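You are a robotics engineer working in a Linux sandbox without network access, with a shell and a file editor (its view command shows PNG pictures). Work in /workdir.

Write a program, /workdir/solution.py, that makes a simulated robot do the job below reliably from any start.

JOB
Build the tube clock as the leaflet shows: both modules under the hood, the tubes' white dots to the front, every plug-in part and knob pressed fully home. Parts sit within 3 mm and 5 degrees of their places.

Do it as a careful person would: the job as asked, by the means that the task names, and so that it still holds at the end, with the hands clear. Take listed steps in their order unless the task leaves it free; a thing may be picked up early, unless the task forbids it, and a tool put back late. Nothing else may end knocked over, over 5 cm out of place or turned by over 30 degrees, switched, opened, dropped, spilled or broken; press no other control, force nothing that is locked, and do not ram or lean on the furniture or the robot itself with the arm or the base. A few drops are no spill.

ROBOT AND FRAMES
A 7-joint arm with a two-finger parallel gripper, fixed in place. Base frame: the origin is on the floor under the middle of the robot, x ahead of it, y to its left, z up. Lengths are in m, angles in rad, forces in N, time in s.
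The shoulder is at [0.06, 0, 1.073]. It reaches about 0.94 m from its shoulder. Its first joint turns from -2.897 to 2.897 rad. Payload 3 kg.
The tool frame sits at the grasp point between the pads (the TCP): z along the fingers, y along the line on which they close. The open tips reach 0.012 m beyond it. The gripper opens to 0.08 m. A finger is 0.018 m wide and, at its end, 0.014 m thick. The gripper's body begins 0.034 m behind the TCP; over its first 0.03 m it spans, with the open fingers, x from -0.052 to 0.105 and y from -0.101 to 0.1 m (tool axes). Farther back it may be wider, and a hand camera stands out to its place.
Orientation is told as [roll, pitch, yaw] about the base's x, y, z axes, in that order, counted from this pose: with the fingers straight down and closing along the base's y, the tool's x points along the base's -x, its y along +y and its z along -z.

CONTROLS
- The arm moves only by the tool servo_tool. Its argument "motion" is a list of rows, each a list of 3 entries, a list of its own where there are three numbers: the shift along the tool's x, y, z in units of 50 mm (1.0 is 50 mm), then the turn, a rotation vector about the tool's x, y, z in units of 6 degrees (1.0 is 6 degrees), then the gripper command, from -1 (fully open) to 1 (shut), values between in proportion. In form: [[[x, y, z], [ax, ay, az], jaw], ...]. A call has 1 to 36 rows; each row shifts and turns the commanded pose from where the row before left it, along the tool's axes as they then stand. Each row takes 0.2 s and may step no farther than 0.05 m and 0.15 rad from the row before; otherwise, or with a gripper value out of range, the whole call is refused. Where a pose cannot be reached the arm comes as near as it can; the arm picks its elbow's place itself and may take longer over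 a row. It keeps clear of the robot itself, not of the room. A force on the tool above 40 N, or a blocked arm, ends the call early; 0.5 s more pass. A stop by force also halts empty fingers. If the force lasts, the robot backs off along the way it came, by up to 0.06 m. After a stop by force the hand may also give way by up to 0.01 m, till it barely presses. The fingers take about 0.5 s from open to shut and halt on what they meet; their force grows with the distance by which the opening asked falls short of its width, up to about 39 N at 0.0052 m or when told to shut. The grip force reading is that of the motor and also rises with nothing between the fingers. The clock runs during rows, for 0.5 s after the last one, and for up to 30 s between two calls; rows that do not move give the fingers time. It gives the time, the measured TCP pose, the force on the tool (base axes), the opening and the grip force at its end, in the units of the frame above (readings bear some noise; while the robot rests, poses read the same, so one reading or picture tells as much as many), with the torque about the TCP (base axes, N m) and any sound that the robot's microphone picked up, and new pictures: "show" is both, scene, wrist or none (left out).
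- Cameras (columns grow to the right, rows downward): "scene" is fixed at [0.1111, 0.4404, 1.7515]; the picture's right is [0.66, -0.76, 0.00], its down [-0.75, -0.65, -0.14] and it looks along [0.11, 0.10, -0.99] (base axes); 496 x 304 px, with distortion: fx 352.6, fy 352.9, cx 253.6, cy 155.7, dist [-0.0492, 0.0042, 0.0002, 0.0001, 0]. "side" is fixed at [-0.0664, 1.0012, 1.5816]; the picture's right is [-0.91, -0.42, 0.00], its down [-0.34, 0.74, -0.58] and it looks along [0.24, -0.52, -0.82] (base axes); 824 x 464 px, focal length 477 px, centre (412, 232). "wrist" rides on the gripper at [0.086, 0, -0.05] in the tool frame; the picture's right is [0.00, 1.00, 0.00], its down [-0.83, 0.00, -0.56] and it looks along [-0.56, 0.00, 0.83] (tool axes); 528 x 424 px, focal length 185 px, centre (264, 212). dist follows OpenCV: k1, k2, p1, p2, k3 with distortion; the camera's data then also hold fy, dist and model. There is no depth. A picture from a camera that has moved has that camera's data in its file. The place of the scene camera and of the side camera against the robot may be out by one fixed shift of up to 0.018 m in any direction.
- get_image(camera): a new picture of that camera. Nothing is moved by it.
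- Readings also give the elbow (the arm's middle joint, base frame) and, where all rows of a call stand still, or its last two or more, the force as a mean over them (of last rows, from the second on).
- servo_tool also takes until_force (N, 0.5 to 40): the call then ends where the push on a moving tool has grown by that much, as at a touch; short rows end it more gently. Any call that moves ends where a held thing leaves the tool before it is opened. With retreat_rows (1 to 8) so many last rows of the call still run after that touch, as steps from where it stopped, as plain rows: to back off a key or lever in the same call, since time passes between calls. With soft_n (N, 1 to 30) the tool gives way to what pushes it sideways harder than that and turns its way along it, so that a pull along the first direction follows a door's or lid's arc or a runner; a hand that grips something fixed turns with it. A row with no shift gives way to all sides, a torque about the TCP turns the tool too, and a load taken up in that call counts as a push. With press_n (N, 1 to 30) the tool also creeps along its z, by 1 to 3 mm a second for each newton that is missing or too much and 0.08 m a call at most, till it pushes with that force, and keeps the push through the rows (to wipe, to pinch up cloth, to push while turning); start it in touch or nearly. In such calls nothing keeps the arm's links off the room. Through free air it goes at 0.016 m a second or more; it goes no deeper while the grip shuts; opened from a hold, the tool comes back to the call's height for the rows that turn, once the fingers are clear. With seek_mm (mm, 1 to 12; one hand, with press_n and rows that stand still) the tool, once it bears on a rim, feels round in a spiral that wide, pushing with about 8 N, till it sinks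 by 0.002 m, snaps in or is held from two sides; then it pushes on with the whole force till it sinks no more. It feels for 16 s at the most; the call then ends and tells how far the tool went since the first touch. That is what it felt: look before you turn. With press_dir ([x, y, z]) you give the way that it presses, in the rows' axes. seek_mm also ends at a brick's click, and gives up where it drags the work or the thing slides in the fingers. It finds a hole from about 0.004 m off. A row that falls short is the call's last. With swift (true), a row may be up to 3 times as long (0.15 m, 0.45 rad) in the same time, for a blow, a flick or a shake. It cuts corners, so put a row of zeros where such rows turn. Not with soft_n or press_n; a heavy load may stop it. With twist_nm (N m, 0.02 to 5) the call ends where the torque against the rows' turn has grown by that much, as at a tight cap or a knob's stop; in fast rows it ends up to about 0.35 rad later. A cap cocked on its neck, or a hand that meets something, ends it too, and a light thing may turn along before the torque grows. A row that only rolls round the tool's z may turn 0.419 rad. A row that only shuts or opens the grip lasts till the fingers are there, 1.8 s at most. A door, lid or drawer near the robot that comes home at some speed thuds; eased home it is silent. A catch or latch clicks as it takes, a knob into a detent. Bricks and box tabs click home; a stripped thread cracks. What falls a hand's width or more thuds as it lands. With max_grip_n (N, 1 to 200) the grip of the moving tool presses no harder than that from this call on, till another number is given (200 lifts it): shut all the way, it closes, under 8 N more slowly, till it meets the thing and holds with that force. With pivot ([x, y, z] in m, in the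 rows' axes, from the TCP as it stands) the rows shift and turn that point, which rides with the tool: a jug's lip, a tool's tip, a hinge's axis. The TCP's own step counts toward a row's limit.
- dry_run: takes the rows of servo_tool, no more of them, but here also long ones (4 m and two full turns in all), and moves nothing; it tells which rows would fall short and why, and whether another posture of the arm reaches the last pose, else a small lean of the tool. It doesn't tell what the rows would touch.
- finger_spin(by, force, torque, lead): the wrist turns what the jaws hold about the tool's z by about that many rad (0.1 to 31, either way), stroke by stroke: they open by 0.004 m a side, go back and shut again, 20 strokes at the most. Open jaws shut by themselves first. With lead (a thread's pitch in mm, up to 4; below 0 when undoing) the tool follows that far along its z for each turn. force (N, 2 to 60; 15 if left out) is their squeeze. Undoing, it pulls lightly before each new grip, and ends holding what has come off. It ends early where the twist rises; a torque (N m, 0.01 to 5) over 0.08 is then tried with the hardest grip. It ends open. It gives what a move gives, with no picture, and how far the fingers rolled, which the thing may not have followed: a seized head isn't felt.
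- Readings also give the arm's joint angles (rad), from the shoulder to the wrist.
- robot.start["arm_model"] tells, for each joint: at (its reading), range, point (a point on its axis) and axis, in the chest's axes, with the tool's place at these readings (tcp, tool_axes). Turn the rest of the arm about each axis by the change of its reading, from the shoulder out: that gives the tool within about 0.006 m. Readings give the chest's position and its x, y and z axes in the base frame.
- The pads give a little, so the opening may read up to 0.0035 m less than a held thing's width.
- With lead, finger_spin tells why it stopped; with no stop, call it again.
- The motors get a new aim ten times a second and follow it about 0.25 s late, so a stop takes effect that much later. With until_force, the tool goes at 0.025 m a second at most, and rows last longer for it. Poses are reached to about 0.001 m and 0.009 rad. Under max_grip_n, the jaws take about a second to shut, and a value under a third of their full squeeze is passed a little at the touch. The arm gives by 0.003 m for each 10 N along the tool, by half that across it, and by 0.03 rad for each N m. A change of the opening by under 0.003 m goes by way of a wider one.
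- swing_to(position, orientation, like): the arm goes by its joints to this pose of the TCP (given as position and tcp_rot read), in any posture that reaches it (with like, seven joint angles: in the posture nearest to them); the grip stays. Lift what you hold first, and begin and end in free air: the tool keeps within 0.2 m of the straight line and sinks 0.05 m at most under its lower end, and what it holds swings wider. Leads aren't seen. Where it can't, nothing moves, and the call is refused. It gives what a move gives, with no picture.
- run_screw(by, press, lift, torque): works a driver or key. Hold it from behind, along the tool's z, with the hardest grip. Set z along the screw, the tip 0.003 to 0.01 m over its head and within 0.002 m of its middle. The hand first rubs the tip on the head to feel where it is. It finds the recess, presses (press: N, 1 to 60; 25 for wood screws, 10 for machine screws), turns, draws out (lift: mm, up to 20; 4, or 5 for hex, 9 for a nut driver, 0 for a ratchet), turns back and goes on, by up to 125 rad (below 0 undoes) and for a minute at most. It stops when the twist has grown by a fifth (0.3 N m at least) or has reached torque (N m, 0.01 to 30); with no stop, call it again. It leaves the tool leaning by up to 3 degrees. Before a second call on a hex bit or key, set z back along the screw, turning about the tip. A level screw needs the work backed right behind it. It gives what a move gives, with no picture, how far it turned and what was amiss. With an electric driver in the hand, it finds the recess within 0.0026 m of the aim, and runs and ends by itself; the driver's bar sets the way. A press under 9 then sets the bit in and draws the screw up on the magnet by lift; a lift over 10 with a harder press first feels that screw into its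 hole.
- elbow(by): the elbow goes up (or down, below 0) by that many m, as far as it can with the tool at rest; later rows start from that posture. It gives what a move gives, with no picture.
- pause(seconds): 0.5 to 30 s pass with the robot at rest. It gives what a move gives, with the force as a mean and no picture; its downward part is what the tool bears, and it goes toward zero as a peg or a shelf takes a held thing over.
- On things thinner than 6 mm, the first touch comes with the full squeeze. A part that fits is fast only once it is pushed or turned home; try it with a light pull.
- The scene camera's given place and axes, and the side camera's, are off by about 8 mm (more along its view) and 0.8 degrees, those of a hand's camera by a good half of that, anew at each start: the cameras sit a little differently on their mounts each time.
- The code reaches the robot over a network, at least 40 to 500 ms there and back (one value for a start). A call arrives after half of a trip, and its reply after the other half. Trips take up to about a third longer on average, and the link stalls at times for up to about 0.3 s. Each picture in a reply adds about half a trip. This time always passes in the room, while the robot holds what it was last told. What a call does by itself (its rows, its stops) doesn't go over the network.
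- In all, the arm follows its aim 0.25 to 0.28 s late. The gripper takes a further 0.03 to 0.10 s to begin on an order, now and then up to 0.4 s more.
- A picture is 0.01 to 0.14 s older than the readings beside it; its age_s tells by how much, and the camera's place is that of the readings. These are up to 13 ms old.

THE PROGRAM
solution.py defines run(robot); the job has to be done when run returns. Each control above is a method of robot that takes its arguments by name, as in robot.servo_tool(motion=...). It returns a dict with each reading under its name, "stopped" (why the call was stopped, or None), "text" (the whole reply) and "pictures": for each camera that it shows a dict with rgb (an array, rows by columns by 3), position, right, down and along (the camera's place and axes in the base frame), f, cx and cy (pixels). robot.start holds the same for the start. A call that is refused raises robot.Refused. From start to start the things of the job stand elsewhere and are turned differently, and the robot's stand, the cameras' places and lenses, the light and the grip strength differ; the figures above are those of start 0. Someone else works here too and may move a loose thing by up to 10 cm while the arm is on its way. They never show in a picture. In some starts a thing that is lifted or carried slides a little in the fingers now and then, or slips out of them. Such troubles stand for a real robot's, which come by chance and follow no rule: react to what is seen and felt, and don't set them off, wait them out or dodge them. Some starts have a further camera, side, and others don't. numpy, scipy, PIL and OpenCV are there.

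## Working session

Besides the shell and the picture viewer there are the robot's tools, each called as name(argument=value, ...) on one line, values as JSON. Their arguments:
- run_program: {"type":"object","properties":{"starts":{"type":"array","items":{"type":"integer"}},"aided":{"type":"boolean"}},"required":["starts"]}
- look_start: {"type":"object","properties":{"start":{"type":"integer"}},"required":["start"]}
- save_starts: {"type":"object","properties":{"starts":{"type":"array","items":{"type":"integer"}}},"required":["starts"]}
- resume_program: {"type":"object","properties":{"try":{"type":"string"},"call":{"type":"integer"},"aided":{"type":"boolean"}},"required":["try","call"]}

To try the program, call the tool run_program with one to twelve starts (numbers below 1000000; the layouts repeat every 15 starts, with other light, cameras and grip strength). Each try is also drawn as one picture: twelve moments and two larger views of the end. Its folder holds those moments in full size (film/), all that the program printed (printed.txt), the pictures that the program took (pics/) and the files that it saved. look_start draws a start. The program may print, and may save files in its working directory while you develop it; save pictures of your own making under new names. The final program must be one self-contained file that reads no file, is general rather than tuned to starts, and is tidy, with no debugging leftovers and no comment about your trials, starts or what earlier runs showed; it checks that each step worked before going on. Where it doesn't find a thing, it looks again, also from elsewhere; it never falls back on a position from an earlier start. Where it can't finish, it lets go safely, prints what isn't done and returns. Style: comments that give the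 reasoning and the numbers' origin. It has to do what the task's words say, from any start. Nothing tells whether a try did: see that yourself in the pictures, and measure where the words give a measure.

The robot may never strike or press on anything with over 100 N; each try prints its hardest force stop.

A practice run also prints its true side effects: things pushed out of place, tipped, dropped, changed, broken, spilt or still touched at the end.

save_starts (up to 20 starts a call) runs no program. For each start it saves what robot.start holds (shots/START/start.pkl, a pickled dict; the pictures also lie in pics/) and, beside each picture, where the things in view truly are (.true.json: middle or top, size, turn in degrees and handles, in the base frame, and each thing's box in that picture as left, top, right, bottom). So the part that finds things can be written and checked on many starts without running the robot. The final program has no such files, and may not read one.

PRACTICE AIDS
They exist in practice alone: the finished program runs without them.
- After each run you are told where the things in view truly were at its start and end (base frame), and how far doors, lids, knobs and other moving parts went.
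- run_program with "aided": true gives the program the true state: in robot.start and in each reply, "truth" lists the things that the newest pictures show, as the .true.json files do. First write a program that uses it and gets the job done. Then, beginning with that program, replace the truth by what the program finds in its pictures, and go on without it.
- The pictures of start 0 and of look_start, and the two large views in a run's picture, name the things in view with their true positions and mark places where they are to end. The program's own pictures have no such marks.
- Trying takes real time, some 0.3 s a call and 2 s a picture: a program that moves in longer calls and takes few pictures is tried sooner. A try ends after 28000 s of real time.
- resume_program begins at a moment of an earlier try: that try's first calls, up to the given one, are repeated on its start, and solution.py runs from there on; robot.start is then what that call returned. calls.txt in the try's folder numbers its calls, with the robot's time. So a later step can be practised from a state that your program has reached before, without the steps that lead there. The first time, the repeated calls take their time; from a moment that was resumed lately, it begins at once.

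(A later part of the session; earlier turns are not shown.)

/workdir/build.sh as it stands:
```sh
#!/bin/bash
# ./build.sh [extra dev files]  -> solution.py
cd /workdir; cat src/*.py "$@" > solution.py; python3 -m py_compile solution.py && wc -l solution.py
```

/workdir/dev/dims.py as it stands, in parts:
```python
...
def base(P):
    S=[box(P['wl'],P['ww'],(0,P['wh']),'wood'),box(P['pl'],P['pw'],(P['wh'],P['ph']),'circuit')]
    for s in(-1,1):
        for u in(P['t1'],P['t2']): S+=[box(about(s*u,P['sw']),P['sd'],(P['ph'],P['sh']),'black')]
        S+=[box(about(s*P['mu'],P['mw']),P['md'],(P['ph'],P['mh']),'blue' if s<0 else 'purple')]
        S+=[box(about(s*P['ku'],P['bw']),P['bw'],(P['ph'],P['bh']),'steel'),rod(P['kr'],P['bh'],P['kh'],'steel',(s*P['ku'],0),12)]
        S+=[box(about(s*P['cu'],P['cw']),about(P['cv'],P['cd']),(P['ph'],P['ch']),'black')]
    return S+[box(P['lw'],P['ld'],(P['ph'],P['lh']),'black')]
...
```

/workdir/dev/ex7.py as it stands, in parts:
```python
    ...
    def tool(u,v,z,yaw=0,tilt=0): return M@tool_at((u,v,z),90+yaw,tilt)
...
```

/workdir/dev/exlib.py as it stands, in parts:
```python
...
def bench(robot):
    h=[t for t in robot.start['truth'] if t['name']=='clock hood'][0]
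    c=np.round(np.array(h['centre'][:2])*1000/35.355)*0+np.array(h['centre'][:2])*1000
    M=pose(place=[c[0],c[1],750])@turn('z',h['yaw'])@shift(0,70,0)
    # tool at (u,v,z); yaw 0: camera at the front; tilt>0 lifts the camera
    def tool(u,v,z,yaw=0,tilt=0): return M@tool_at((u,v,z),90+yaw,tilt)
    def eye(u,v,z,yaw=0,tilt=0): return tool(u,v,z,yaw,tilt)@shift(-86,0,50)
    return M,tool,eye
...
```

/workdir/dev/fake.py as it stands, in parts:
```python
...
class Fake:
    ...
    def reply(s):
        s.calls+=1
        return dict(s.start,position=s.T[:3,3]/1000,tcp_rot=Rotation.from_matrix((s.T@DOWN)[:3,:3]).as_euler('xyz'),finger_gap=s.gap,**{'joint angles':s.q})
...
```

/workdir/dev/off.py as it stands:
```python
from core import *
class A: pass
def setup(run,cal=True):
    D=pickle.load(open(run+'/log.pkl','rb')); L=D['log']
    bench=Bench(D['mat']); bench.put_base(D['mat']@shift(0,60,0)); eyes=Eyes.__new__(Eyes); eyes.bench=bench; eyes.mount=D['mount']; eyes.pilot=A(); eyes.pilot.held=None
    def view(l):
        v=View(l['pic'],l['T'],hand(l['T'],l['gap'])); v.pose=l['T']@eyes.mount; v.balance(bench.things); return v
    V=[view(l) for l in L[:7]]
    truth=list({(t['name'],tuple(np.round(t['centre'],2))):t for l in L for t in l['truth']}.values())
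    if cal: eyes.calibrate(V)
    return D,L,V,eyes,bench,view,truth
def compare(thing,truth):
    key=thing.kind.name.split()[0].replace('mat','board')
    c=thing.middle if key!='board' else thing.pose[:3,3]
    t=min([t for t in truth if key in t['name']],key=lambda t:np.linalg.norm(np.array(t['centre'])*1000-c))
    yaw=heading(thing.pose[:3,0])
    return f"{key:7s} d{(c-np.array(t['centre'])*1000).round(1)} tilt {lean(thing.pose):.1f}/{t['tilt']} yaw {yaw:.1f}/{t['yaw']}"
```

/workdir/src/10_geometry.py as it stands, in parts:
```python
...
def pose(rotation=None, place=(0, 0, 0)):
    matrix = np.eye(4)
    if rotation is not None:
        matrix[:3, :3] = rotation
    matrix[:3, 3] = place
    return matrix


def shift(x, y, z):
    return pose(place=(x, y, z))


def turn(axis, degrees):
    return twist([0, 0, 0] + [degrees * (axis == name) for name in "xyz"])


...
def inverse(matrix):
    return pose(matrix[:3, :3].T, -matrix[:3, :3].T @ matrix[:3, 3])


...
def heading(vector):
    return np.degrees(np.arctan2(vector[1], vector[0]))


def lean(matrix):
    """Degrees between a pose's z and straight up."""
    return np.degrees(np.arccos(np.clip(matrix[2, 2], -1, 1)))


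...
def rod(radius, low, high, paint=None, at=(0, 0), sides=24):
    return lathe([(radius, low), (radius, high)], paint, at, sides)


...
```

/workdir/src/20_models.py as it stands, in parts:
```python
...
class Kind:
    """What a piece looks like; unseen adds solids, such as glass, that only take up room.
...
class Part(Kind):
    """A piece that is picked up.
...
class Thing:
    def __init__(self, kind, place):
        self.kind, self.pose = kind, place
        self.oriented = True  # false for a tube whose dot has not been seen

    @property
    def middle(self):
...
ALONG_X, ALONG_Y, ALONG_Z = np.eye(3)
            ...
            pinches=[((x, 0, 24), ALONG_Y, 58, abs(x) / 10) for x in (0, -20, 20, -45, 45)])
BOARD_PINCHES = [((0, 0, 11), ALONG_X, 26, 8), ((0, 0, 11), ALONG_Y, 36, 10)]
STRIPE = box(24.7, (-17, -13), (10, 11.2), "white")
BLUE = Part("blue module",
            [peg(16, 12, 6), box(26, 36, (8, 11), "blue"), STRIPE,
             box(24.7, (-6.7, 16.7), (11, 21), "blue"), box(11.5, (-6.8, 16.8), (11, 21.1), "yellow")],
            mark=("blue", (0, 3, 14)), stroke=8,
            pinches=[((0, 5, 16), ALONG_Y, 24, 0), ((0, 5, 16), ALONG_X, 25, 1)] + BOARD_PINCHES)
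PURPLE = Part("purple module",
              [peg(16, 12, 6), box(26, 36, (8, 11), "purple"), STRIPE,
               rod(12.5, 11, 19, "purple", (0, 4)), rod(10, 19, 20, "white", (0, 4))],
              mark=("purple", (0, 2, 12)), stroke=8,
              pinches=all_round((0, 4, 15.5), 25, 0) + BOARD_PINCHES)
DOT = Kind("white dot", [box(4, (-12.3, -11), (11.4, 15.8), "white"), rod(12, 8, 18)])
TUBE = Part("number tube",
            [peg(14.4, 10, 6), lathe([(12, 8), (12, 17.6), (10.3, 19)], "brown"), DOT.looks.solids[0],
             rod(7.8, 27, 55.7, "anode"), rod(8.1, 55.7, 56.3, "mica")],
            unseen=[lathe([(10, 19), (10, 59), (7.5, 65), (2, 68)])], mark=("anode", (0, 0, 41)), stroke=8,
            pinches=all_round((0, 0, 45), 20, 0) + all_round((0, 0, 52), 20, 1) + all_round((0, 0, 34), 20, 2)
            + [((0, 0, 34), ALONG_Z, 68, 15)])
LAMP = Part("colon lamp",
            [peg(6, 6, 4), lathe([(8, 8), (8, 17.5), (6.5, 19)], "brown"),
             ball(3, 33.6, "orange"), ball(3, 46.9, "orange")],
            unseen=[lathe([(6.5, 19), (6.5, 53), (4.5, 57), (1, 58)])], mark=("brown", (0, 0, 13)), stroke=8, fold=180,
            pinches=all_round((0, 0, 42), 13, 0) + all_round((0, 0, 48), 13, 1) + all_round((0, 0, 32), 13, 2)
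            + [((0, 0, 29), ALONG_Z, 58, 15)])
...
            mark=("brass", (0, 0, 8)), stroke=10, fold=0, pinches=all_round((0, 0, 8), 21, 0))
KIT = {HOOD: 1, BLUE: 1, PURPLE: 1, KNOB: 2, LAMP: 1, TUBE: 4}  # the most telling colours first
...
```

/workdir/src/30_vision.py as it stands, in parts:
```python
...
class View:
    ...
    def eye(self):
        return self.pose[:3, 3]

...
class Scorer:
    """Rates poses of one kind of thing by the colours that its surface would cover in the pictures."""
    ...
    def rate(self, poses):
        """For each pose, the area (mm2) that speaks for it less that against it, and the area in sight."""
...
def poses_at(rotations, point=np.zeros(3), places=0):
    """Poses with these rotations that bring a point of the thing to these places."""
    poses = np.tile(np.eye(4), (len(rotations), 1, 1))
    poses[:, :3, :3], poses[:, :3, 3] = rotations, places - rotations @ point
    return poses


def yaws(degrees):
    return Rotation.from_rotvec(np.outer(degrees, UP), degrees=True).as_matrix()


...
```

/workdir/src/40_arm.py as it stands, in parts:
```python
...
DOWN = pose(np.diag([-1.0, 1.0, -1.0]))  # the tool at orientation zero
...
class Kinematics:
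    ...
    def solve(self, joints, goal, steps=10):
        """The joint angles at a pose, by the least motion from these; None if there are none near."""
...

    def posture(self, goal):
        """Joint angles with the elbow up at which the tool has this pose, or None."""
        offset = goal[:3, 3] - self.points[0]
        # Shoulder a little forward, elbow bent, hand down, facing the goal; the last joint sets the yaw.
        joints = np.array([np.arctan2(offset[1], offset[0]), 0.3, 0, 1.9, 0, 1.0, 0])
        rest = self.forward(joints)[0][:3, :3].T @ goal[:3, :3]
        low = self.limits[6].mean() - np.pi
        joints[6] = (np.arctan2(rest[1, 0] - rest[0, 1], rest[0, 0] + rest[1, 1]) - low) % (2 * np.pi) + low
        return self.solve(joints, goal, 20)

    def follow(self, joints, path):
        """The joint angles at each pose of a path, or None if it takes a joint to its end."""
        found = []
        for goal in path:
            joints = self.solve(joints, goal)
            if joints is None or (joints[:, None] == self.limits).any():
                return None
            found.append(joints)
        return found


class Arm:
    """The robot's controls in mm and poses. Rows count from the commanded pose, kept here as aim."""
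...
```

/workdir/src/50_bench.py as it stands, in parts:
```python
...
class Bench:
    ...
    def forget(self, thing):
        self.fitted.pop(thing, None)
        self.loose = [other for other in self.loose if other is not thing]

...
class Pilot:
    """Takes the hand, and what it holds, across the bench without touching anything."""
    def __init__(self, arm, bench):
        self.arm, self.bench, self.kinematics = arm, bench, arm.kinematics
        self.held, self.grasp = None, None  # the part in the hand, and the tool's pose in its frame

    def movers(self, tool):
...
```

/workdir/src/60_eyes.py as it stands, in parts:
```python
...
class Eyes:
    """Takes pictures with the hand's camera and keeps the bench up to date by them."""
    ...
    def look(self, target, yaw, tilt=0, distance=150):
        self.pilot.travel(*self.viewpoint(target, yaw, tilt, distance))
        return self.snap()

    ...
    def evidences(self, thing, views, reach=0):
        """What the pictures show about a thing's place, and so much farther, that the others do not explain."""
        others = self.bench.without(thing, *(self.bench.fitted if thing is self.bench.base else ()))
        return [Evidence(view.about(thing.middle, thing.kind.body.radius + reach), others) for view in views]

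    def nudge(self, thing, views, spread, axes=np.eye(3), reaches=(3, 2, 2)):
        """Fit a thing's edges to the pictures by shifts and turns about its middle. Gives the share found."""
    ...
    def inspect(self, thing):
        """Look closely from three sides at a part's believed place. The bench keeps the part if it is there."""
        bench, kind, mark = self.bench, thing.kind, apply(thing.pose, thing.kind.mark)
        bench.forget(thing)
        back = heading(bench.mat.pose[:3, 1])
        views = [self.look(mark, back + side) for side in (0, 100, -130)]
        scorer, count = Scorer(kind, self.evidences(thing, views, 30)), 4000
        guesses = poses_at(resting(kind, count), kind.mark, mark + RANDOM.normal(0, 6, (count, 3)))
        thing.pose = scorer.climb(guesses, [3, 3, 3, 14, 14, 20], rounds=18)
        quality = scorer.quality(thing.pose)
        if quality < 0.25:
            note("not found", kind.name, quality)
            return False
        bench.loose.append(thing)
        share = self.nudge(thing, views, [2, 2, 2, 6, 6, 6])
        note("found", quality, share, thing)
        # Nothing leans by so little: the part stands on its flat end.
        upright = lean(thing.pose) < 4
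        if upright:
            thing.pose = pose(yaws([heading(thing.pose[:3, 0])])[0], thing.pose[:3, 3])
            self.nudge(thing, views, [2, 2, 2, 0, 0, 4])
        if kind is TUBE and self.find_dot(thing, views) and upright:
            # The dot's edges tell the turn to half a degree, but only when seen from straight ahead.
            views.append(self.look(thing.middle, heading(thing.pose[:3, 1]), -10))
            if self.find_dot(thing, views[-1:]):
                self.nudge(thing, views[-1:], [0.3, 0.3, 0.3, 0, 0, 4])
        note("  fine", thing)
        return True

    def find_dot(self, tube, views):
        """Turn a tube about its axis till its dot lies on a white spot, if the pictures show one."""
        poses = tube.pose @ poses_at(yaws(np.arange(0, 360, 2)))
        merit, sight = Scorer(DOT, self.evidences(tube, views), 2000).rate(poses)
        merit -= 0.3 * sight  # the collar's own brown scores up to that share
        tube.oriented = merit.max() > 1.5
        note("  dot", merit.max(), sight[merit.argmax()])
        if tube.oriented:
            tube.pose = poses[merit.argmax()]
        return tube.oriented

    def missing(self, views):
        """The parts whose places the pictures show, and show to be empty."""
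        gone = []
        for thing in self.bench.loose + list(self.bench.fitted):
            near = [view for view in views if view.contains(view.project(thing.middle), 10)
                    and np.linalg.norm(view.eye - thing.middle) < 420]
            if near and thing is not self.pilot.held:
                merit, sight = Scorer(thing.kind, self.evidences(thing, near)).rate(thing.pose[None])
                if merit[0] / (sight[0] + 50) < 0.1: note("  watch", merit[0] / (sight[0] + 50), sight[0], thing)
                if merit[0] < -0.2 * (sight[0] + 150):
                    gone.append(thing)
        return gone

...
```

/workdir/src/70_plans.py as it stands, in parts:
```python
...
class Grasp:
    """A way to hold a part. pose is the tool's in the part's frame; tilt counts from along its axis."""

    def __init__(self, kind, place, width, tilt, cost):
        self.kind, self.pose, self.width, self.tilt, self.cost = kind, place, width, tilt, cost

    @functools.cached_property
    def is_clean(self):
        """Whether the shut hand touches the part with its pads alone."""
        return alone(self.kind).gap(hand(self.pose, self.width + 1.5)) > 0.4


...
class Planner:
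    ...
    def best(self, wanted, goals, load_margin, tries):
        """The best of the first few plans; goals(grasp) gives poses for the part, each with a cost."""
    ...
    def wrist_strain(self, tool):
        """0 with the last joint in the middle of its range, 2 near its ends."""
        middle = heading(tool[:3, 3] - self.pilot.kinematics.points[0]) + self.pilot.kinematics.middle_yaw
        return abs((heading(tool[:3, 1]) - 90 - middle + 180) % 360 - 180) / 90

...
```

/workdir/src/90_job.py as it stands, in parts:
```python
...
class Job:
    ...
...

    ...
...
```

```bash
# ---------------------------------------------------------------------------


class Job:
    def __init__(self, robot):
        self.robot, self.arm = robot, Arm(robot)
        self.bench = self.pilot = self.eyes = self.hands = None
        self.views = [View(picture) for picture in robot.start["pictures"].values()]
        self.surveys = 0

    def get_bearings(self):
        """Find the mat in the pictures so far, and by it all the large things."""
        arm = self.arm
        mat, quality = find_mat(self.views, arm.kinematics.points[0])
        note("mat", quality)
        if quality < 0.28:
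            self.look_round()
            raise Setback("the mat is not in sight")
        bench = Bench(mat)
        eyes = Eyes(Pilot(arm, bench), self.robot.start)
        views = eyes.sweep(20 * self.surveys)
        self.surveys += 1
        self.views = views[:4]
        eyes.calibrate(views)
        self.bench, self.pilot, self.eyes, self.hands = bench, eyes.pilot, eyes, Hands(eyes)
        eyes.spot(views)

    def look_round(self):
        """More pictures while nothing is known: from a little higher up, with the hand turned."""
        arm = self.arm
        tool = tool_at((*arm.pose[:2, 3], max(arm.pose[2, 3], 1150)), heading(arm.pose[:3, 1]) - 90 + 70)
        for goal in (raised(arm.pose, tool[2, 3] - arm.pose[2, 3]), tool):
            joints = arm.kinematics.posture(goal)
            if joints is not None:
                arm.swing(goal, joints)
        arm.move([], rest=1, show="both")
        self.views = self.views[-3:] + [View(picture) for picture in arm.reply["pictures"].values()]

    def take_stock(self):
        """After a setback: see afresh where everything is, from other sides than before."""
        bench, eyes, pilot = self.bench, self.eyes, self.pilot
        self.arm.unload()
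        pilot.rise()
        if pilot.held and self.arm.gap < 4:
            bench.forget(pilot.held)
            pilot.held = None
        if not pilot.held:
            self.arm.grip(80)
        self.surveys += 1
        views = eyes.sweep((0, 25, -25)[self.surveys % 3])
        for thing in bench.loose:
            if thing.kind is HOOD and thing is not pilot.held:
                bench.forget(thing)
        eyes.find_large(views)
        for thing in [bench.base] + [thing for thing in bench.loose if thing.kind is HOOD and thing is not pilot.held]:
            eyes.nudge(thing, views, FLAT * [5, 5, 0, 0, 0, 2], reaches=(5, 3, 2, 2))
        for thing in eyes.missing(views) + [thing for thing in bench.things if thing.doubted]:
            if thing is not pilot.held:
                bench.forget(thing)
        if pilot.held:
            self.put_right(pilot.held)
        eyes.spot(views)

    def open_steps(self):
        """The leaflet's steps that are not done yet: a kind of part with its empty seats."""
        taken = list(self.bench.fitted.values()) if self.bench else []
        steps = [(kind, [seat for seat in seats if not any(seat is other for other in taken)]) for kind, seats in STEPS]
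        return [(kind, seats) for kind, seats in steps if seats]

    def put_right(self, thing):
        """Set a part down so that it is easier to take. False if it cannot be moved."""
        plan, into_holder = Planner(self.pilot, thing).put_right()
        note("put right", thing, plan, into_holder)
        if plan:
            (self.hands.plug if into_holder else self.hands.set_down)(plan)
        return plan is not None

    def clear_way(self, plan):
        """Move a loose part that is in the way of a plan. False if there is none that can be moved."""
        movers = plan.fetch.movers + plan.bring.movers
        return any(other is not plan.thing and Obstacles([other]).gap(movers) < 3 and self.put_right(other)
                   for other in self.bench.loose)

    def advance(self, kind, seats):
        """Fit one part of this kind, or move something so that it can be fitted."""
        bench, shoulder = self.bench, self.arm.kinematics.points[0]
        # Far parts need a tilted hand, for which there is most room while the base is empty.
        parts = sorted((thing for thing in bench.loose if thing.kind is kind),
                       key=lambda thing: -np.linalg.norm(thing.middle - shoulder))
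        places = [bench.base.pose @ seat for seat in seats]
        for thing in parts:
            plan = Planner(self.pilot, thing).plug_into(places)
            note("plug", thing, plan)
            if plan:
                return self.hands.plug(plan, seats[np.argmin([apart(place, plan.goal)[0] for place in places])])
        for thing in parts:
            unhindered = Planner(self.pilot, thing, bench.loose)
            plan = unhindered.plug_into(places)
            if (plan and self.clear_way(plan)) or self.put_right(thing):
                return None
            plan = unhindered.put_right()[0]
            if plan and self.clear_way(plan):
                return None
        raise Setback(f"there is no way to take a {kind.name}" if parts else f"a {kind.name} is not in sight")

    def work(self):
        """Go through the steps; give up on one that ten moves have not finished."""
        in_doubt, moves, most_fitted = False, 0, 0
        while self.open_steps() and moves < 10:
            try:
                moves += 1
                if not self.bench:
                    self.get_bearings()
                elif in_doubt:
                    self.take_stock()
                in_doubt = False
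                if self.open_steps():
                    self.advance(*self.open_steps()[0])
            except Setback as setback:
                print(f"Setback: {setback}.")
                in_doubt = True
            if self.bench and len(self.bench.fitted) > most_fitted:
                moves, most_fitted = 0, len(self.bench.fitted)


def run(robot):
    job = Job(robot)
    job.work()
    job.pilot.rise()
    for kind, seats in job.open_steps():
        print(f"Not done: {len(seats)} x {kind.name}.")
E
python3 - <<'E'
import sys; sys.path.insert(0,'/workdir/dev')
from core import *
for n in (1,2):
    s=pickle.load(open(f'/workdir/shots/{n}/start.pkl','rb')); K=Kinematics(s); print(K.limits.T)
    for yaw in (0,45,90,135,180,-90): print(yaw,K.posture(tool_at((400,400,850),yaw)))
E
```

```text
[[-2.76 -1.63 -2.76  0.77 -2.76 -0.48 -3.55]
 [ 2.76  1.63  2.76  2.94  2.76  3.02  1.98]]
0 [ 0.87  0.31  0.    2.31 -0.    0.52  0.87]
45 [ 0.87  0.31  0.    2.31 -0.    0.52  0.08]
90 [ 0.87  0.31  0.    2.31 -0.    0.52 -0.7 ]
135 [ 0.87  0.31  0.    2.31 -0.    0.52 -1.49]
180 [ 0.87  0.31  0.    2.31 -0.    0.52 -2.27]
-90 [ 0.21  0.39  0.63  2.3  -0.43  0.57 -3.55]
[[-2.76 -1.63 -2.76  0.77 -2.76 -0.48 -3.55]
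 [ 2.76  1.63  2.76  2.94  2.76  3.02  1.98]]
0 [ 0.87  0.31 -0.    2.31  0.    0.52  0.87]
45 [ 0.87  0.31 -0.    2.31  0.    0.52  0.08]
90 [ 0.87  0.31 -0.    2.31  0.    0.52 -0.7 ]
135 [ 0.87  0.31 -0.    2.31  0.    0.52 -1.49]
180 [ 0.87  0.31 -0.    2.31  0.    0.52 -2.28]
-90 [ 0.21  0.39  0.63  2.3  -0.43  0.57 -3.55]
```

```bash
cd /workdir && python3 - <<'E'
p='src/40_arm.py'; s=open(p).read()
a=s.index('    def posture(self, goal):'); b=s.index('    def follow(')
s=s[:a]+'''    def wrist_turn(self, tool):
        """How far (degrees) the last joint is from the middle of its range with the hand at about this pose."""
        # With the hand down, that joint's angle is the arm's heading less the tool's yaw.
        angle = heading(tool[:3, 3] - self.points[0]) - (heading(tool[:3, 1]) - 90)
        return (angle - np.degrees(self.limits[6].mean()) + 180) % 360 - 180

    def posture(self, goal):
        """Joint angles with the elbow up at which the tool has this pose, or None."""
        # The search begins facing the goal: shoulder a little forward, elbow bent, hand down.
        first, last = np.radians([heading(goal[:3, 3] - self.points[0]), self.wrist_turn(goal)])
        return self.solve(np.array([first, 0.3, 0, 1.9, 0, 1.0, self.limits[6].mean() + last]), goal, 20)

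'''+s[b:]
open(p,'w').write(s)
p='src/70_plans.py'; s=open(p).read()
a=s.index('        middle = heading(tool[:3, 3] - self.pilot'); b=s.index('    @functools.cached_property\n    def spots')
s=s[:a]+'''        return abs(self.pilot.kinematics.wrist_turn(tool)) / 90

'''+s[b:]
open(p,'w').write(s)
p='src/20_models.py'; s=open(p).read()
s=s.replace('''        self.oriented = True  # false for a tube whose dot has not been seen
''','''        self.oriented = True  # false for a tube whose dot has not been seen
        self.doubted = False  # true while it is being handled, and its place has to be seen again
''')
open(p,'w').write(s)
p='src/50_bench.py'; s=open(p).read()
s=s.replace('''        self.held, self.grasp = None, None  # the part in the hand, and the tool's pose in its frame
''','''        # The part in the hand, the grasp that was planned for it, and the tool's actual pose in its frame.
        self.held = self.hold = self.grasp = None
''')
open(p,'w').write(s)
p='src/60_eyes.py'; s=open(p).read()
s=s.replace('''        bench.loose.append(thing)
        share = self.nudge(thing, views, [2, 2, 2, 6, 6, 6])''','''        bench.loose.append(thing)
        thing.doubted = False
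        share = self.nudge(thing, views, [2, 2, 2, 6, 6, 6])''')
open(p,'w').write(s)
E
cat > dev/note.py <<'E'

# ---- development only ----
import pickle, time, atexit
CTX = {'log': [], 'truth': {}}
def fmt(x):
    M = CTX.get('bench').mat.pose if CTX.get('bench') else np.eye(4)
    if isinstance(x, Thing):
        P = inverse(M) @ x.pose; s = f"<{x.kind.name.split()[0]} {fmt(P[:3,3])} t{lean(P):.1f} y{heading(P[:3,0]):.1f}"
        T = [t for t in CTX['truth'].values() if x.kind.name.split()[0].replace('knob','brass') in t['name'] and t['name'] != 'clock']
        if T:
            t = min(T, key=lambda t: np.linalg.norm(np.array(t['centre'])*1000-x.middle))
            s += f" err{fmt(x.middle-np.array(t['centre'])*1000)} t{t['tilt']} y{t['yaw']+45:.0f}"
        return s+'>'
    if isinstance(x, Plan):
        g = x.grasp; v = lambda w: 'held' if w is None else f"(y{heading((inverse(M)@w.tool)[:3,1])-180:.0f} t{lean(w.tool@DOWN):.0f} o{w.opening:.0f} r{w.room:.0f})"
        return f"[cost {x.cost:.1f} tcp{fmt(g.pose[:3,3])} tilt {g.tilt:.0f} {v(x.fetch)} -> {fmt((inverse(M)@x.goal)[:3,3])} t{lean(x.goal):.0f} {v(x.bring)}]"
    if isinstance(x, (np.ndarray, list)) and len(x) and not isinstance(x[0], str):
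        d = 2 if np.abs(x).max() < .5 else 1
        return '('+' '.join(f"{round(float(a),d)+0:g}" for a in np.ravel(x))+')'
    if isinstance(x, (float, np.floating)): return f"{x:.2f}"
    return str(x)[:60]
def note(*a):
    arm = CTX.get('arm')
    print(f"{arm.reply['time_s']:.0f}/{CTX.get('calls',0)}/{len(CTX['log'])}" if arm else '', *map(fmt, a))
_read, _snap, _einit = Arm.read, Eyes.snap, Eyes.__init__
def read(self, reply):
    _read(self, reply); CTX['calls'] = CTX.get('calls', -1)+1; CTX['arm'] = self
    if reply.get('pictures') and reply.get('truth'): CTX['truth'] = {i: t for i, t in enumerate(reply['truth'])}
    if reply.get('heard') and 'snap' not in reply['heard']: note('HEARD', reply['heard'])
    if reply['stopped'] and 'as much as was asked' not in reply['stopped']: print('    STOP', reply['stopped'][:150])
def snap(self):
    v = _snap(self); a = self.arm; b = self.bench
    CTX['log'].append(dict(T=a.pose, gap=a.gap, pic=a.reply['pictures']['wrist'], truth=a.reply.get('truth'), q=a.joints, mount=self.mount, mat=b.mat.pose, t=a.reply['time_s'],
        leaflet=b.leaflet.pose, base=b.base.pose, things=[(t.kind.name, t.pose, t in b.fitted, t is self.pilot.held) for t in list(b.fitted)+b.loose]))
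    return v
def einit(self, *a):
    _einit(self, *a); CTX['bench'] = self.bench; CTX['mount'] = self.mount; CTX['mat'] = self.bench.mat.pose
Arm.read, Eyes.snap, Eyes.__init__ = read, snap, einit
_run = run
def run(robot):
    t = time.process_time()
    try: _run(robot)
    finally:
        pickle.dump(dict(log=CTX['log'], mat=CTX.get('mat'), mount=CTX.get('mount')), open('log.pkl', 'wb')); note('END cpu', time.process_time()-t)
E
cat > dev/core.py.new <<'E'
import pickle,sys,glob,time,json
sys.path.insert(0,'/workdir/dev')
from mont import mont
for _f in sorted(glob.glob('/workdir/src/*.py'))+['/workdir/dev/note.py']: exec(compile(open(_f).read(),_f,'exec'))
E
tail -n +5 dev/core.py >> dev/core.py.new && mv dev/core.py.new dev/core.py
cd dev && cat > t4.py <<'E'
from off import *
from fake import Fake
KN={'blue':BLUE,'purple':PURPLE,'number':TUBE,'colon':LAMP,'brass':KNOB}
n=int(sys.argv[1]); D,L,V,eyes,bench,view,truth=setup(f'../runs/012_start{n}'); CTX['bench']=bench
for i in range(7,len(L),3):
    t=L[i]['tag']; W=[view(l) for l in L[i:i+3]]; k=KN[t['name'].split()[0]]; it=iter(W+W[:1]); eyes.look=lambda *a:next(it)
    eyes.inspect(Thing(k,shift(*(np.array(t['centre'])*1000-k.mark)))); truth=[u for u in truth if u['centre']!=t['centre']]
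for t in truth:
    k=KN.get(t['name'].split()[0])
    if k: bench.loose.append(Thing(k,pose(place=np.array(t['centre'])*1000)@turn('z',t['yaw'])@shift(*-k.body.middle)))
job=Job(Fake(n)); job.bench=bench; job.pilot=Pilot(job.arm,bench); job.hands=A()
def done(plan,seat=None):
    t=plan.thing; t.pose=plan.goal; t.oriented=True
    if seat is not None: bench.forget(t); bench.fitted[t]=seat
job.hands.plug=job.hands.set_down=done
for i in range(20):
    if job.open_steps():
        t=time.time(); job.advance(*job.open_steps()[0]); print('   %.1f s'%(time.time()-t))
E
OMP_NUM_THREADS=1 python3 t4.py 19
```

```text
 calibrated 0.75 (-3.3 -0.8 3.6 0.1 0.3 -0.2)
 found 0.73 0.73 <blue (213.5 -72.5 1.7) t29.7 y92.4>
   fine <blue (213.5 -72.5 1.7) t29.7 y92.4>
 found 0.59 0.62 <purple (-218.1 -57.6 1.7) t30.0 y51.7>
   fine <purple (-218.1 -57.6 1.7) t30.0 y51.7>
 found 0.62 0.67 <number (215.5 62 5.4) t57.1 y-116.7>
   dot 0.22 1.67
   fine <number (215.5 62 5.4) t57.1 y-116.7>
 found 0.46 0.66 <number (290.5 124.5 13.3) t93.2 y-104.0>
   dot 12.81 20.80
   fine <number (290.5 124.5 13.3) t93.2 y75.5>
 found 0.41 0.76 <colon (-259.4 17.7 0.4) t1.0 y164.9>
   fine <colon (-258.9 17.3 0.4) t0.0 y166.7>
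 found 0.58 0.60 <knob (253.4 0.7 15.6) t176.2 y109.1>
   fine <knob (253.4 0.7 15.6) t176.2 y109.1>
0/0/0 plug <blue (213.5 -72.5 1.7) t29.7 y92.4 err(0.5 -0.4 0.8) t30 y92> None
0/0/0 put right <blue (213.5 -72.5 1.7) t29.7 y92.4 err(0.5 -0.4 0.8) t30 y92> [cost 7.7 tcp(0 2.4 25.7) tilt 15 (y-268 t15 o41 r4) -> (225 -85 2) t0 (y-360 t15 o41 r10)] True
   2.7 s
0/0/0 plug <blue (225 -85 2) t0.0 y0.0 err(3.7 -21 2.5) t30 y92> [cost 2.2 tcp(0 5 24) tilt 0 (y-270 t0 o40 r9) -> (-111.9 60.1 25) t0 (y-270 t0 o40 r9)]
   3.1 s
0/0/0 plug <purple (-218.1 -57.6 1.7) t30.0 y51.7 err(0.08 -0.37 0.33) t30 y52> NoneTraceback (most recent call last):
  File "/workdir/dev/t4.py", line 18, in <module>
    t=time.time(); job.advance(*job.open_steps()[0]); print('   %.1f s'%(time.time()-t))
                   ~~~~~~~~~~~^^^^^^^^^^^^^^^^^^^^^^
  File "/workdir/src/90_job.py", line 102, in advance
    if (plan and self.clear_way(plan)) or self.put_right(thing):
                                          ~~~~~~~~~~~~~~^^^^^^^
  File "/workdir/src/90_job.py", line 75, in put_right
    plan, into_holder = Planner(self.pilot, thing).put_right()
                        ~~~~~~~~~~~~~~~~~~~~~~~~~~~~~~~~~~~~^^
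  File "/workdir/src/70_plans.py", line 200, in put_right
    plan = self.set_down(leans)
  File "/workdir/src/70_plans.py", line 188, in set_down
    return self.best(stances, goals, 20, 60)
           ~~~~~~~~~^^^^^^^^^^^^^^^^^^^^^^^^
  File "/workdir/src/70_plans.py", line 123, in best
    for grasp, fetch in itertools.islice(self.holds(wanted), tries):
                        ~~~~~~~~~~~~~~~~^^^^^^^^^^^^^^^^^^^^^^^^^^^
  File "/workdir/src/70_plans.py", line 110, in holds
    tools = place @ np.array([grasp.pose for grasp in choice])
            ~~~~~~^~~~~~~~~~~~~~~~~~~~~~~~~~~~~~~~~~~~~~~~~~~~
ValueError: matmul: Input operand 1 has a mismatch in its core dimension 0, with gufunc signature (n?,k),(k,m?)->(n?,m?) (size 0 is different from 4)
```

```bash
cd /workdir && python3 - <<'E'
p='src/20_models.py'; s=open(p).read()
s=s.replace("BOARD_PINCHES = [((0, 0, 11), ALONG_X, 26, 8), ((0, 0, 11), ALONG_Y, 36, 10)]","BOARD_PINCHES = [((0, 4, 15), ALONG_X, 26, 1), ((0, 0, 11), ALONG_X, 26, 8), ((0, 0, 11), ALONG_Y, 36, 10)]")
s=s.replace("pinches=[((0, 5, 16), ALONG_Y, 24, 0), ((0, 5, 16), ALONG_X, 25, 1)] + BOARD_PINCHES)","pinches=[((0, 5, 16), ALONG_Y, 24, 0)] + BOARD_PINCHES)")
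s=s.replace('''KNOB = Part("knob", [rod(10.3, 0, 16, "brass"), rod(3, -0.1, 1, "hole", sides=12)],
''','''BORE = Kind("bore", [rod(3, -0.1, 1, "hole", sides=12), rod(10.3, 0, 16)])
KNOB = Part("knob", [rod(10.3, 0, 16, "brass"), BORE.looks.solids[0]],
''')
open(p,'w').write(s)
p='src/60_eyes.py'; s=open(p).read()
a=s.index('    def find_dot('); b=s.index('    def missing(')
s=s[:a]+'''    def find_detail(self, thing, detail, changes, views):
        """Of poses that look alike but for a small detail, take the best. True if the detail shows."""
        poses = thing.pose @ changes
        merit, sight = Scorer(detail, self.evidences(thing, views), 2000).rate(poses)
        merit -= 0.3 * sight  # the paint round the detail scores up to that share
        note("  detail", merit.max(), merit.min(), sight[merit.argmax()])
        thing.pose = poses[merit.argmax()]
        return merit.max() > 1.5

'''+s[b:]
s=s.replace('''        note("found", quality, share, thing)
''','''        note("found", quality, share, thing)
        if kind is KNOB:
            self.find_detail(thing, BORE, np.array([np.eye(4), shift(0, 0, 16) @ turn("x", 180)]), views)
''')
s=s.replace("upright = lean(thing.pose) < 4","upright = lean(thing.pose) < (4 if kind is not KNOB else 8)")
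s=s.replace('''        if kind is TUBE and self.find_dot(thing, views) and upright:
            # The dot's edges tell the turn to half a degree, but only when seen from straight ahead.
            views.append(self.look(thing.middle, heading(thing.pose[:3, 1]), -10))
            if self.find_dot(thing, views[-1:]):
                self.nudge(thing, views[-1:], [0.3, 0.3, 0.3, 0, 0, 4])
''','''        if kind is TUBE:
            spins = poses_at(yaws(np.arange(0, 360, 2)))
            thing.oriented = self.find_detail(thing, DOT, spins, views)
            if thing.oriented and upright:
                # The dot's edges tell the turn to half a degree, but only when seen from straight ahead.
                views = [self.look(thing.middle, heading(thing.pose[:3, 1]), -10)]
                thing.oriented = self.find_detail(thing, DOT, spins, views)
                self.nudge(thing, views, [0.3, 0.3, 0.3, 0, 0, 4])
''')
s=s.replace('''            thing.pose = pose(yaws([heading(thing.pose[:3, 0])])[0], thing.pose[:3, 3])
''','''            thing.pose = poses_at(yaws([heading(thing.pose[:3, 0])]), kind.body.middle, thing.middle)[0]
''')
open(p,'w').write(s)
p='src/70_plans.py'; s=open(p).read()
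s=s.replace("np.array([grasp.pose for grasp in choice])","np.array([grasp.pose for grasp in choice]).reshape(-1, 4, 4)")
open(p,'w').write(s)
E
cd dev; OMP_NUM_THREADS=1 python3 t4.py 19 | sed -e 's/ err([^>]*>/>/' -e 's#^0/0/0##' | tail -n +13
```

```text
   fine <colon (-258.9 17.3 0.4) t0.0 y166.5>
 found 0.58 0.60 <knob (253.4 0.7 15.6) t176.2 y109.1>
   detail 0.00 -10.18 0.00
   fine <knob (253.8 0.3 -0.5) t0.0 y108.9>
 plug <blue (213.5 -72.5 1.7) t29.7 y92.4> None
 put right <blue (213.5 -72.5 1.7) t29.7 y92.4> [cost 7.8 tcp(0 2.4 20.8) tilt 15 (y-268 t15 o42 r2) -> (225 -85 2) t0 (y-360 t15 o42 r10)] True
   4.5 s
 plug <blue (225 -85 2) t0.0 y0.0> [cost 2.2 tcp(0 5 24) tilt 0 (y-270 t0 o40 r9) -> (-111.9 60.1 25) t0 (y-270 t0 o40 r9)]
   4.2 s
 plug <purple (-218.1 -57.6 1.7) t30.0 y51.7> None
 put right <purple (-218.1 -57.6 1.7) t30.0 y51.7> [cost 10.0 tcp(0 2 18.5) tilt 30 (y-308 t0 o42 r2) -> (-225 -85 2) t0 (y-360 t30 o42 r10)] True
   2.2 s
 plug <purple (-225 -85 2) t0.0 y0.0> [cost 2.7 tcp(0 4 25.5) tilt 0 (y-285 t0 o41 r8) -> (112.1 60.1 25) t0 (y-285 t0 o41 r9)]
   3.3 s
 plug <hood (0.1 -69.8 0) t0.0 y-0.0> None
 put right <number (215.5 62 5.4) t57.1 y-176.0> [cost 11.5 tcp(-8.7 0 57) tilt 60 (y-92 t5 o36 r7) -> (320.1 -72.9 0) t0 (y-315 t60 o36 r20)] False
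   25.9 s
 plug <hood (0.1 -69.8 0) t0.0 y-0.0> [cost 0.3 tcp(0 0 24) tilt 0 (y-90 t0 o74 r20) -> (0.1 60.1 22) t0 (y-270 t0 o74 r12)]
   1.1 s
 plug <colon (-258.9 17.3 0.4) t0.0 y166.5> [cost 1.4 tcp(0 0 42) tilt 0 (y-343 t0 o29 r5) -> (0.1 60.1 46) t0 (y-300 t0 o29 r20)]
   3.0 s
 plug <number (-300.1 70.3 2.1) t0.0 y-0.0> [cost 0.0 tcp(0 0 45) tilt 0 (y-285 t0 o36 r8) -> (-71.9 60.1 46) t0 (y-285 t0 o36 r18)]
   1.0 s
 plug <number (-229.4 70.3 2.1) t0.0 y-0.0> [cost 0.0 tcp(0 0 45) tilt 0 (y-300 t0 o36 r12) -> (72.1 60.1 46) t0 (y-300 t0 o36 r18)]
   1.2 s
 plug <number (290.4 124.3 12.6) t92.4 y76.6> None
 plug <number (320.1 -72.9 0) t0.0 y-45.0> [cost 0.1 tcp(0 0 45) tilt 0 (y-330 t0 o36 r20) -> (-33.9 60.1 46) t0 (y-285 t0 o36 r8)]
   1.7 s
 plug <number (290.4 124.3 12.6) t92.4 y76.6> None
 put right <number (290.4 124.3 12.6) t92.4 y76.6> [cost 13.0 tcp(-4.8 -8.4 54.6) tilt 75 (y-102 t24 o28 r19) -> (-119.9 -110 0) t0 (y-285 t75 o36 r8)] False
   14.3 s
 plug <number (-119.9 -110 0) t0.0 y-75.0> [cost 0.0 tcp(0 0 45) tilt 0 (y-15 t0 o36 r20) -> (34.1 60.1 46) t0 (y-300 t0 o36 r8)]
   1.5 s
 plug <knob (-299.4 -19.6 0.1) t0.0 y-0.0> [cost 3.8 tcp(0 0 14) tilt 0 (y-165 t0 o37 r20) -> (-143.9 60.2 56) t0 (y-315 t0 o37 r4)]
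   1.8 s
 plug <knob (253.8 0.3 -0.5) t0.0 y108.9> [cost 3.1 tcp(0 0 16) tilt 0 (y-71 t0 o37 r20) -> (144.1 60.1 56) t0 (y-315 t0 o37 r6)]
   1.1 s
```

```bash
cd /workdir && sed -i "s/heading((inverse(M)@w.tool)\[:3,1\])-180:.0f/(heading((inverse(M)@w.tool)[:3,1])+360)%360-180:.0f/" dev/note.py && ./build.sh dev/note.py && cat > dev/pr.sh <<'E'
#!/bin/bash
# pr.sh RUNDIR-glob [grep pattern]
for d in $(ls -d runs/$1*/); do echo "## $d"; grep -E "${2:-.}" $d/printed.txt | sed -e 's/  */ /g' | cut -c1-${3:-190}; done
E
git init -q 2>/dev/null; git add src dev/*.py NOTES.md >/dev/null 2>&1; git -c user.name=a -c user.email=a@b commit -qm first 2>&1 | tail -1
```

```text
1821 solution.py
bash: line 84: git: command not found
```

run_program(starts=[1], aided=true)

```text
start 1: the program ran to its end; ended at 799 s after 308 calls; force stops 0; side effects: none; picture: runs/013_start1/film.png
truly, at the start (base frame, m): clock hood middle [0.269, 0.368, 0.766], turned -45.0 degrees; blue power module middle [0.417, 0.198, 0.762], turned -45.0 degrees; purple timer module middle [0.099, 0.516, 0.762], turned -45.0 degrees; number tube middle [0.156, 0.679, 0.786], turned -45.0 degrees; number tube middle [0.205, 0.629, 0.786], turned -45.0 degrees; number tube middle [0.53, 0.304, 0.786], turned -45.0 degrees; number tube middle [0.58, 0.255, 0.786], turned -45.0 degrees; colon lamp middle [0.12, 0.637, 0.779], turned -89.0 degrees; brass knob middle [0.092, 0.615, 0.758], turned -45.0 degrees; brass knob middle [0.495, 0.212, 0.758], turned -45.0 degrees; clock base middle [0.361, 0.46, 0.783], turned -45.0 degrees; clock board middle [0.318, 0.417, 0.75], turned -45.0 degrees; clock leaflet middle [0.632, 0.564, 0.873], turned -35.0 degrees
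truly, at the end (base frame, m): clock hood middle [0.013, 0.567, 0.766], turned 150.0 degrees; blue power module middle [0.281, 0.538, 0.787], turned -45.0 degrees; purple timer module middle [0.44, 0.38, 0.786], turned -44.0 degrees; number tube middle [0.156, 0.679, 0.786], turned -45.0 degrees; number tube middle [0.205, 0.629, 0.786], turned -45.0 degrees; number tube middle [0.53, 0.304, 0.786], turned -45.0 degrees; number tube middle [0.58, 0.255, 0.786], turned -45.0 degrees; colon lamp middle [0.119, 0.637, 0.779], turned -89.0 degrees; brass knob middle [0.092, 0.615, 0.758], turned -45.0 degrees; brass knob middle [0.495, 0.212, 0.758], turned -45.0 degrees; clock board middle [0.318, 0.417, 0.75], turned -45.0 degrees; clock base middle [0.36, 0.459, 0.783], turned -45.0 degrees
2582.17 <number (-234.1 63.7 -20.3) t7.4 y-162.7 err(-3.1 -2.4 -22.9) t0 y0>
552/220/77   watch -0.63 26158.85 <hood (32.9 190.9 0) t0.0 y89.0 err(463.4 -38.3 -0.2) t0 y195>
Setback: a hood is not in sight.
594/235/84   watch 0.00 0.00 <colon (143.4 279.2 37.4) t90.4 y100.0 err(521.6 -140.7 7.9) t0 y-44>
594/235/84   watch -0.00 2504.22 <number (-234.1 63.7 -20.3) t7.4 y-162.7 err(-3.1 -2.4 -22.9) t0 y0>
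594/235/84   watch -0.52 40863.43 <hood (2.1 58.3 0) t0.0 y-0.1 err(347.9 -110.2 -0.2) t0 y195>
Setback: a hood is not in sight.
639/252/91   watch -0.19 558.68 <colon (143.4 279.2 37.4) t90.4 y100.0 err(521.6 -140.7 7.9) t0 y-44>
639/252/91   watch -0.14 1011.18 <number (199.5 286.8 -9.4) t11.8 y153.9 err(135.3 168.6 -12.4) t0 y0>
639/252/91   watch -0.04 1838.40 <number (-234.1 63.7 -20.3) t7.4 y-162.7 err(-3.1 -2.4 -22.9) t0 y0>
639/252/91   watch -0.58 53315.87 <hood (9.8 60.3 0) t0.0 y-2.9 err(354.8 -114.3 -0.2) t0 y195>
Setback: a hood is not in sight.
682/267/98   watch -0.06 282.79 <colon (143.4 279.2 37.4) t90.4 y100.0 err(521.6 -140.7 7.9) t0 y-44>
682/267/98   watch -0.48 654.06 <number (199.5 286.8 -9.4) t11.8 y153.9 err(135.3 168.6 -12.4) t0 y0>
682/267/98   watch 0.04 2562.22 <number (-234.1 63.7 -20.3) t7.4 y-162.7 err(-3.1 -2.4 -22.9) t0 y0>
682/267/98   watch -0.62 14420.72 <hood (-1.4 242.8 0) t0.0 y66.3 err(475.8 22.7 -0.2) t0 y195>
682/267/98 seed number tube (304 72 19) 0.53 0.61
711/273/101 found 0.41 0.88 <number (299.8 69.7 2.1) t0.4 y-72.4 err(-0.47 -0.38 -0.15) t0 y0>
711/273/101   detail 3.88 -13.72 9.09
718/275/102   detail 5.36 -10.10 10.34
718/275/102   fine <number (299.6 70.2 2.2) t0.0 y1.6 err(-0.34 -0.28 -0.11) t0 y0>
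Setback: a hood is not in sight.
751/291/109   watch 0.00 0.00 <colon (143.4 279.2 37.4) t90.4 y100.0 err(521.6 -140.7 7.9) t0 y-44>
751/291/109   watch -0.01 2515.59 <number (-234.1 63.7 -20.3) t7.4 y-162.7 err(-3.1 -2.4 -22.9) t0 y0>
751/291/109   watch -0.65 18161.62 <hood (-33.8 201.7 0) t0.0 y75.7 err(423.8 16.5 -0.2) t0 y195>
Setback: a hood is not in sight.
799/308/116   watch 0.00 0.00 <colon (143.4 279.2 37.4) t90.4 y100.0 err(521.6 -140.7 7.9) t0 y-44>
799/308/116   watch -0.03 1888.07 <number (-234.1 63.7 -20.3) t7.4 y-162.7 err(-3.1 -2.4 -22.9) t0 y0>
799/308/116   watch -0.59 55356.01 <hood (9.9 56.7 0) t0.0 y-1.0 err(352.3 -116.9 -0.2) t0 y195>
Setback: a hood is not in sight.
Not done: 1 x hood.
Not done: 1 x colon lamp.
Not done: 4 x number tube.
Not done: 2 x knob.
799/308/116 END cpu 202.29
```

```bash
cd /workdir && dev/pr.sh 013 | grep -v watch | head -120 | cut -c1-170
```

```text
## runs/013_start1/
0/0/0 mat 0.37
30/14/7 calibrated 0.73 (0.4 -0.5 -1.8 -0.1 -0.2 -0.1)
30/14/7 seed blue module (216 -76 12) 0.31 0.56
60/20/10 found 0.49 0.70 <blue (224.5 -85.2 2.7) t1.1 y0.1 err(-0.1 -0.1 1) t0 y0>
60/20/10 fine <blue (224.9 -85.2 2.8) t0.0 y-0.1 err(0.1 -0.2 1.1) t0 y0>
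60/20/10 seed purple module (-224 -80 5) 0.46 0.59
75/26/13 found 0.59 0.70 <purple (-225.3 -85.2 2.6) t0.9 y-0.1 err(-0.19 -0.08 0.33) t0 y0>
75/26/13 fine <purple (-225.1 -85 2.6) t0.0 y-0.0 err(-0.16 -0.08 0.37) t0 y0>
75/26/13 seed knob (272 -16 5) 0.61 0.69
95/32/16 found 0.43 0.67 <knob (270.1 -20.1 17.1) t177.9 y170.2 err(0.2 -0.4 0.9) t0 y0>
95/32/16 detail 0.00 -10.24 0.00
95/32/16 fine <knob (270 -20.1 1.3) t0.0 y170.2 err(0 -0.2 1) t0 y0>
95/32/16 seed knob (-304 -20 -2) 0.40 0.61
112/39/19 found 0.44 0.67 <knob (-300 -19.7 16.9) t179.4 y-61.4 err(0 0.1 0.7) t0 y0>
112/39/19 detail 0.00 -10.17 0.00
112/39/19 fine <knob (-300 -19.6 0.6) t0.0 y-60.6 err(0.12 0.17 0.25) t0 y0>
112/39/19 seed colon lamp (152 268 54) 0.55 0.62
140/51/22 found 0.43 0.00 <colon (143.4 279.2 37.4) t90.4 y100.0 err(520.6 -140.7 7.9) t0 y-44>
140/51/22 fine <colon (143.4 279.2 37.4) t90.4 y100.0 err(520.6 -140.7 7.9) t0 y-44>
140/51/22 seed number tube (208 272 47) 0.55 0.59
160/60/25 found 0.35 0.39 <number (199.5 286.8 -9.4) t11.8 y153.9 err(135.3 168.6 -12.4) t0 y0>
160/60/25 detail 0.00 0.00 0.00
160/60/25 fine <number (199.5 286.8 -9.4) t11.8 y153.9 err(135.3 168.6 -12.4) t0 y0>
160/60/25 seed number tube (-300 76 19) 0.53 0.55
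178/68/28 found 0.41 0.87 <number (-300.2 70.3 2.3) t0.2 y148.5 err(-0.28 -0.14 0.07) t0 y0>
178/68/28 detail 5.67 -10.80 8.76
187/70/29 detail 6.46 -9.19 10.30
187/70/29 fine <number (-300.2 70.2 2.1) t0.0 y1.7 err(-0.6 -0.3 -0.2) t0 y0>
187/70/29 seed number tube (-232 76 12) 0.53 0.53
199/76/32 found 0.38 0.29 <number (-234.1 63.7 -20.3) t7.4 y-162.7 err(-3.1 -2.4 -22.9) t0 y0>
199/76/32 detail 0.00 -4.74 0.00
199/76/32 fine <number (-234.1 63.7 -20.3) t7.4 y-162.7 err(-3.1 -2.4 -22.9) t0 y0>
199/76/32 seed number tube (232 76 19) 0.51 0.53
219/82/35 found 0.40 0.88 <number (229.9 70 2.2) t0.3 y152.4 err(0.43 0.16 -0.06) t0 y0>
219/82/35 detail 4.70 -13.62 8.84
226/84/36 detail 6.46 -10.97 10.34
226/84/36 fine <number (229.7 70.1 2.1) t0.0 y1.5 err(0.11 0.12 -0.17) t0 y0>
226/84/36 plug <blue (224.9 -85.2 2.8) t0.0 y-0.1 err(0.1 -0.2 1.1) t0 y0> [cost 2.3 tcp(0 5 24) tilt 0 (y90 t0 o40 r9) -> (-112 60.1 25) t0 (y90 t0 o40 r9)]
235/87/37 confirm blue module 0.89 (0.15 -0.25 0 0 0 0.09)
244/92/37 gripped 23.00 24 (0.16 0.02 -0.34) (0.06 -0.5 0.12 -0.4 -0.29 0.04)
252/96/38 in hand 0.73 0.35 (-0.7 0.1 0.4 0 4.9 0)
252/96/38 in hand 0.18 0.37 (-14.1 0 2.3 0 -20.4 0)
252/96/38 confirm base 0.66 (0.06 0.1 0 0 0 0.06)
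260/101/38 touch 0 (-0.8 0.4 -6.2 0 0 0)
262/102/38 pressed (-0.3 0.3 -1.6 0.1 -0.1 0) (-1 -1.4 7.4) (-0.09 0.05 0.02) ['snap'] None
264/103/38 home 20 (-0.4 0.4 -1.5 0.4 -0.1 -0.1) (-1.9 -1.7 18.8) (-0.16 0 0.04) ['snap']
270/107/39 confirm blue module 0.63 (0.1 -1 0 0 0 0)
270/107/39 plug <purple (-225.1 -85 2.6) t0.0 y-0.0 err(-0.16 -0.08 0.37) t0 y0> [cost 2.8 tcp(0 4 25.5) tilt 0 (y75 t0 o41 r8) -> (112.1 60.2 25) t0 (y75 t0 o41 r9)]
281/110/40 confirm purple module 0.83 (0.47 -0.04 0 0 0 -0.08)
288/113/40 gripped 22.10 25 (0.46 0.23 -0.1) (-0.24 -0.29 0.27 0.11 -0.11 0.03)
294/117/41 in hand 0.59 0.58 (-0.5 0.2 0.2 0 1.6 0.1)
294/117/41 in hand 0.14 0.65 (-23.3 0 4.5 0 -21.5 0)
294/117/41 confirm base 0.59 (-1.5 -0.7 0 0 0 0.2)
302/122/41 touch 0 (-0.1 -0.2 -7.3 -0.1 0 -0.2)
304/123/41 pressed (0.3 -0.2 -4.1 0.2 0.1 -0.1) (0.5 -2 7.7) (-0.09 -0.01 0) [] None
307/124/41 home 20 (0.5 -0.1 -0.8 0.5 0 -0.2) (-1.7 -1.7 17.1) (-0.04 0.01 -0.02) ['snap']
313/128/42 confirm purple module 0.83 (0.7 -0.2 0 0 0 0.2)
313/128/42 plug <hood (0 -69.9 0) t0.0 y0.0 err(-0.2 -0.5 -0.2) t0 y0> [cost 0.4 tcp(0 0 24) tilt 0 (y-90 t0 o74 r20) -> (-1.4 59.5 22) t0 (y90 t0 o74 r12)]
321/131/43 confirm hood 1.00 (-0.05 0.12 0 0 0 -0.07)
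331/136/43 gripped 58.20 58 (0.15 -0.37 0.23) (-0.7 0 -0.5 0.4 0 0)
341/140/44 in hand 0.89 0.68 (0.14 0.17 0.16 0.21 -0.12 0.02)
341/140/44 in hand 0.10 0.63 (-4.4 0 16.3 0 -42.6 0)
341/140/44 confirm base 0.00 (0 0 0 0 0 0)
Setback: the base has been moved.
373/154/51 put right <hood (206.8 -62.9 179.4) t0.4 y45.1 err(0.02 0.15 0.23) t1 y45> [cost 0.0 tcp(0 0 24) tilt 0 held -> (-320 -110 0) t0 (y105 t0 o74 r20)] False
390/157/52 in hand 0.78 0.51 (1.2 0.1 0.4 0.1 2.2 0.1)
390/157/52 in hand 0.07 0.65 (-17.6 0 25.2 0 -36.1 0)
399/162/52 set down (-0.6 -0.2 -4.3 0 0.3 0.2) (-0.2 0.7 -0.6)
416/170/55 found 0.86 0.17 <hood (-322.9 -112.3 -8.3) t11.8 y-165.2 err(-1 1.6 -8.8) t0 y195>
416/170/55 fine <hood (-322.9 -112.3 -8.3) t11.8 y-165.2 err(-1 1.6 -8.8) t0 y195>
416/170/55 plug <hood (-322.9 -112.3 -8.3) t11.8 y-165.2 err(-1 1.6 -8.8) t0 y195> [cost 2.9 tcp(0 0 34) tilt 0 (y105 t12 o74 r20) -> (0.3 59.7 22) t0 (y90 t0 o74 r20)]
427/173/56 confirm hood 0.23 (-1.4 2.4 -0.5 0 0 -0.1)
Setback: something has been moved.
Setback: a hood is not in sight.
Setback: a hood is not in sight.
Setback: a hood is not in sight.
Setback: a hood is not in sight.
Setback: a hood is not in sight.
682/267/98 seed number tube (304 72 19) 0.53 0.61
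711/273/101 found 0.41 0.88 <number (299.8 69.7 2.1) t0.4 y-72.4 err(-0.47 -0.38 -0.15) t0 y0>
711/273/101 detail 3.88 -13.72 9.09
718/275/102 detail 5.36 -10.10 10.34
718/275/102 fine <number (299.6 70.2 2.2) t0.0 y1.6 err(-0.34 -0.28 -0.11) t0 y0>
Setback: a hood is not in sight.
Setback: a hood is not in sight.
Setback: a hood is not in sight.
Not done: 1 x hood.
Not done: 1 x colon lamp.
Not done: 4 x number tube.
Not done: 2 x knob.
799/308/116 END cpu 202.29
```

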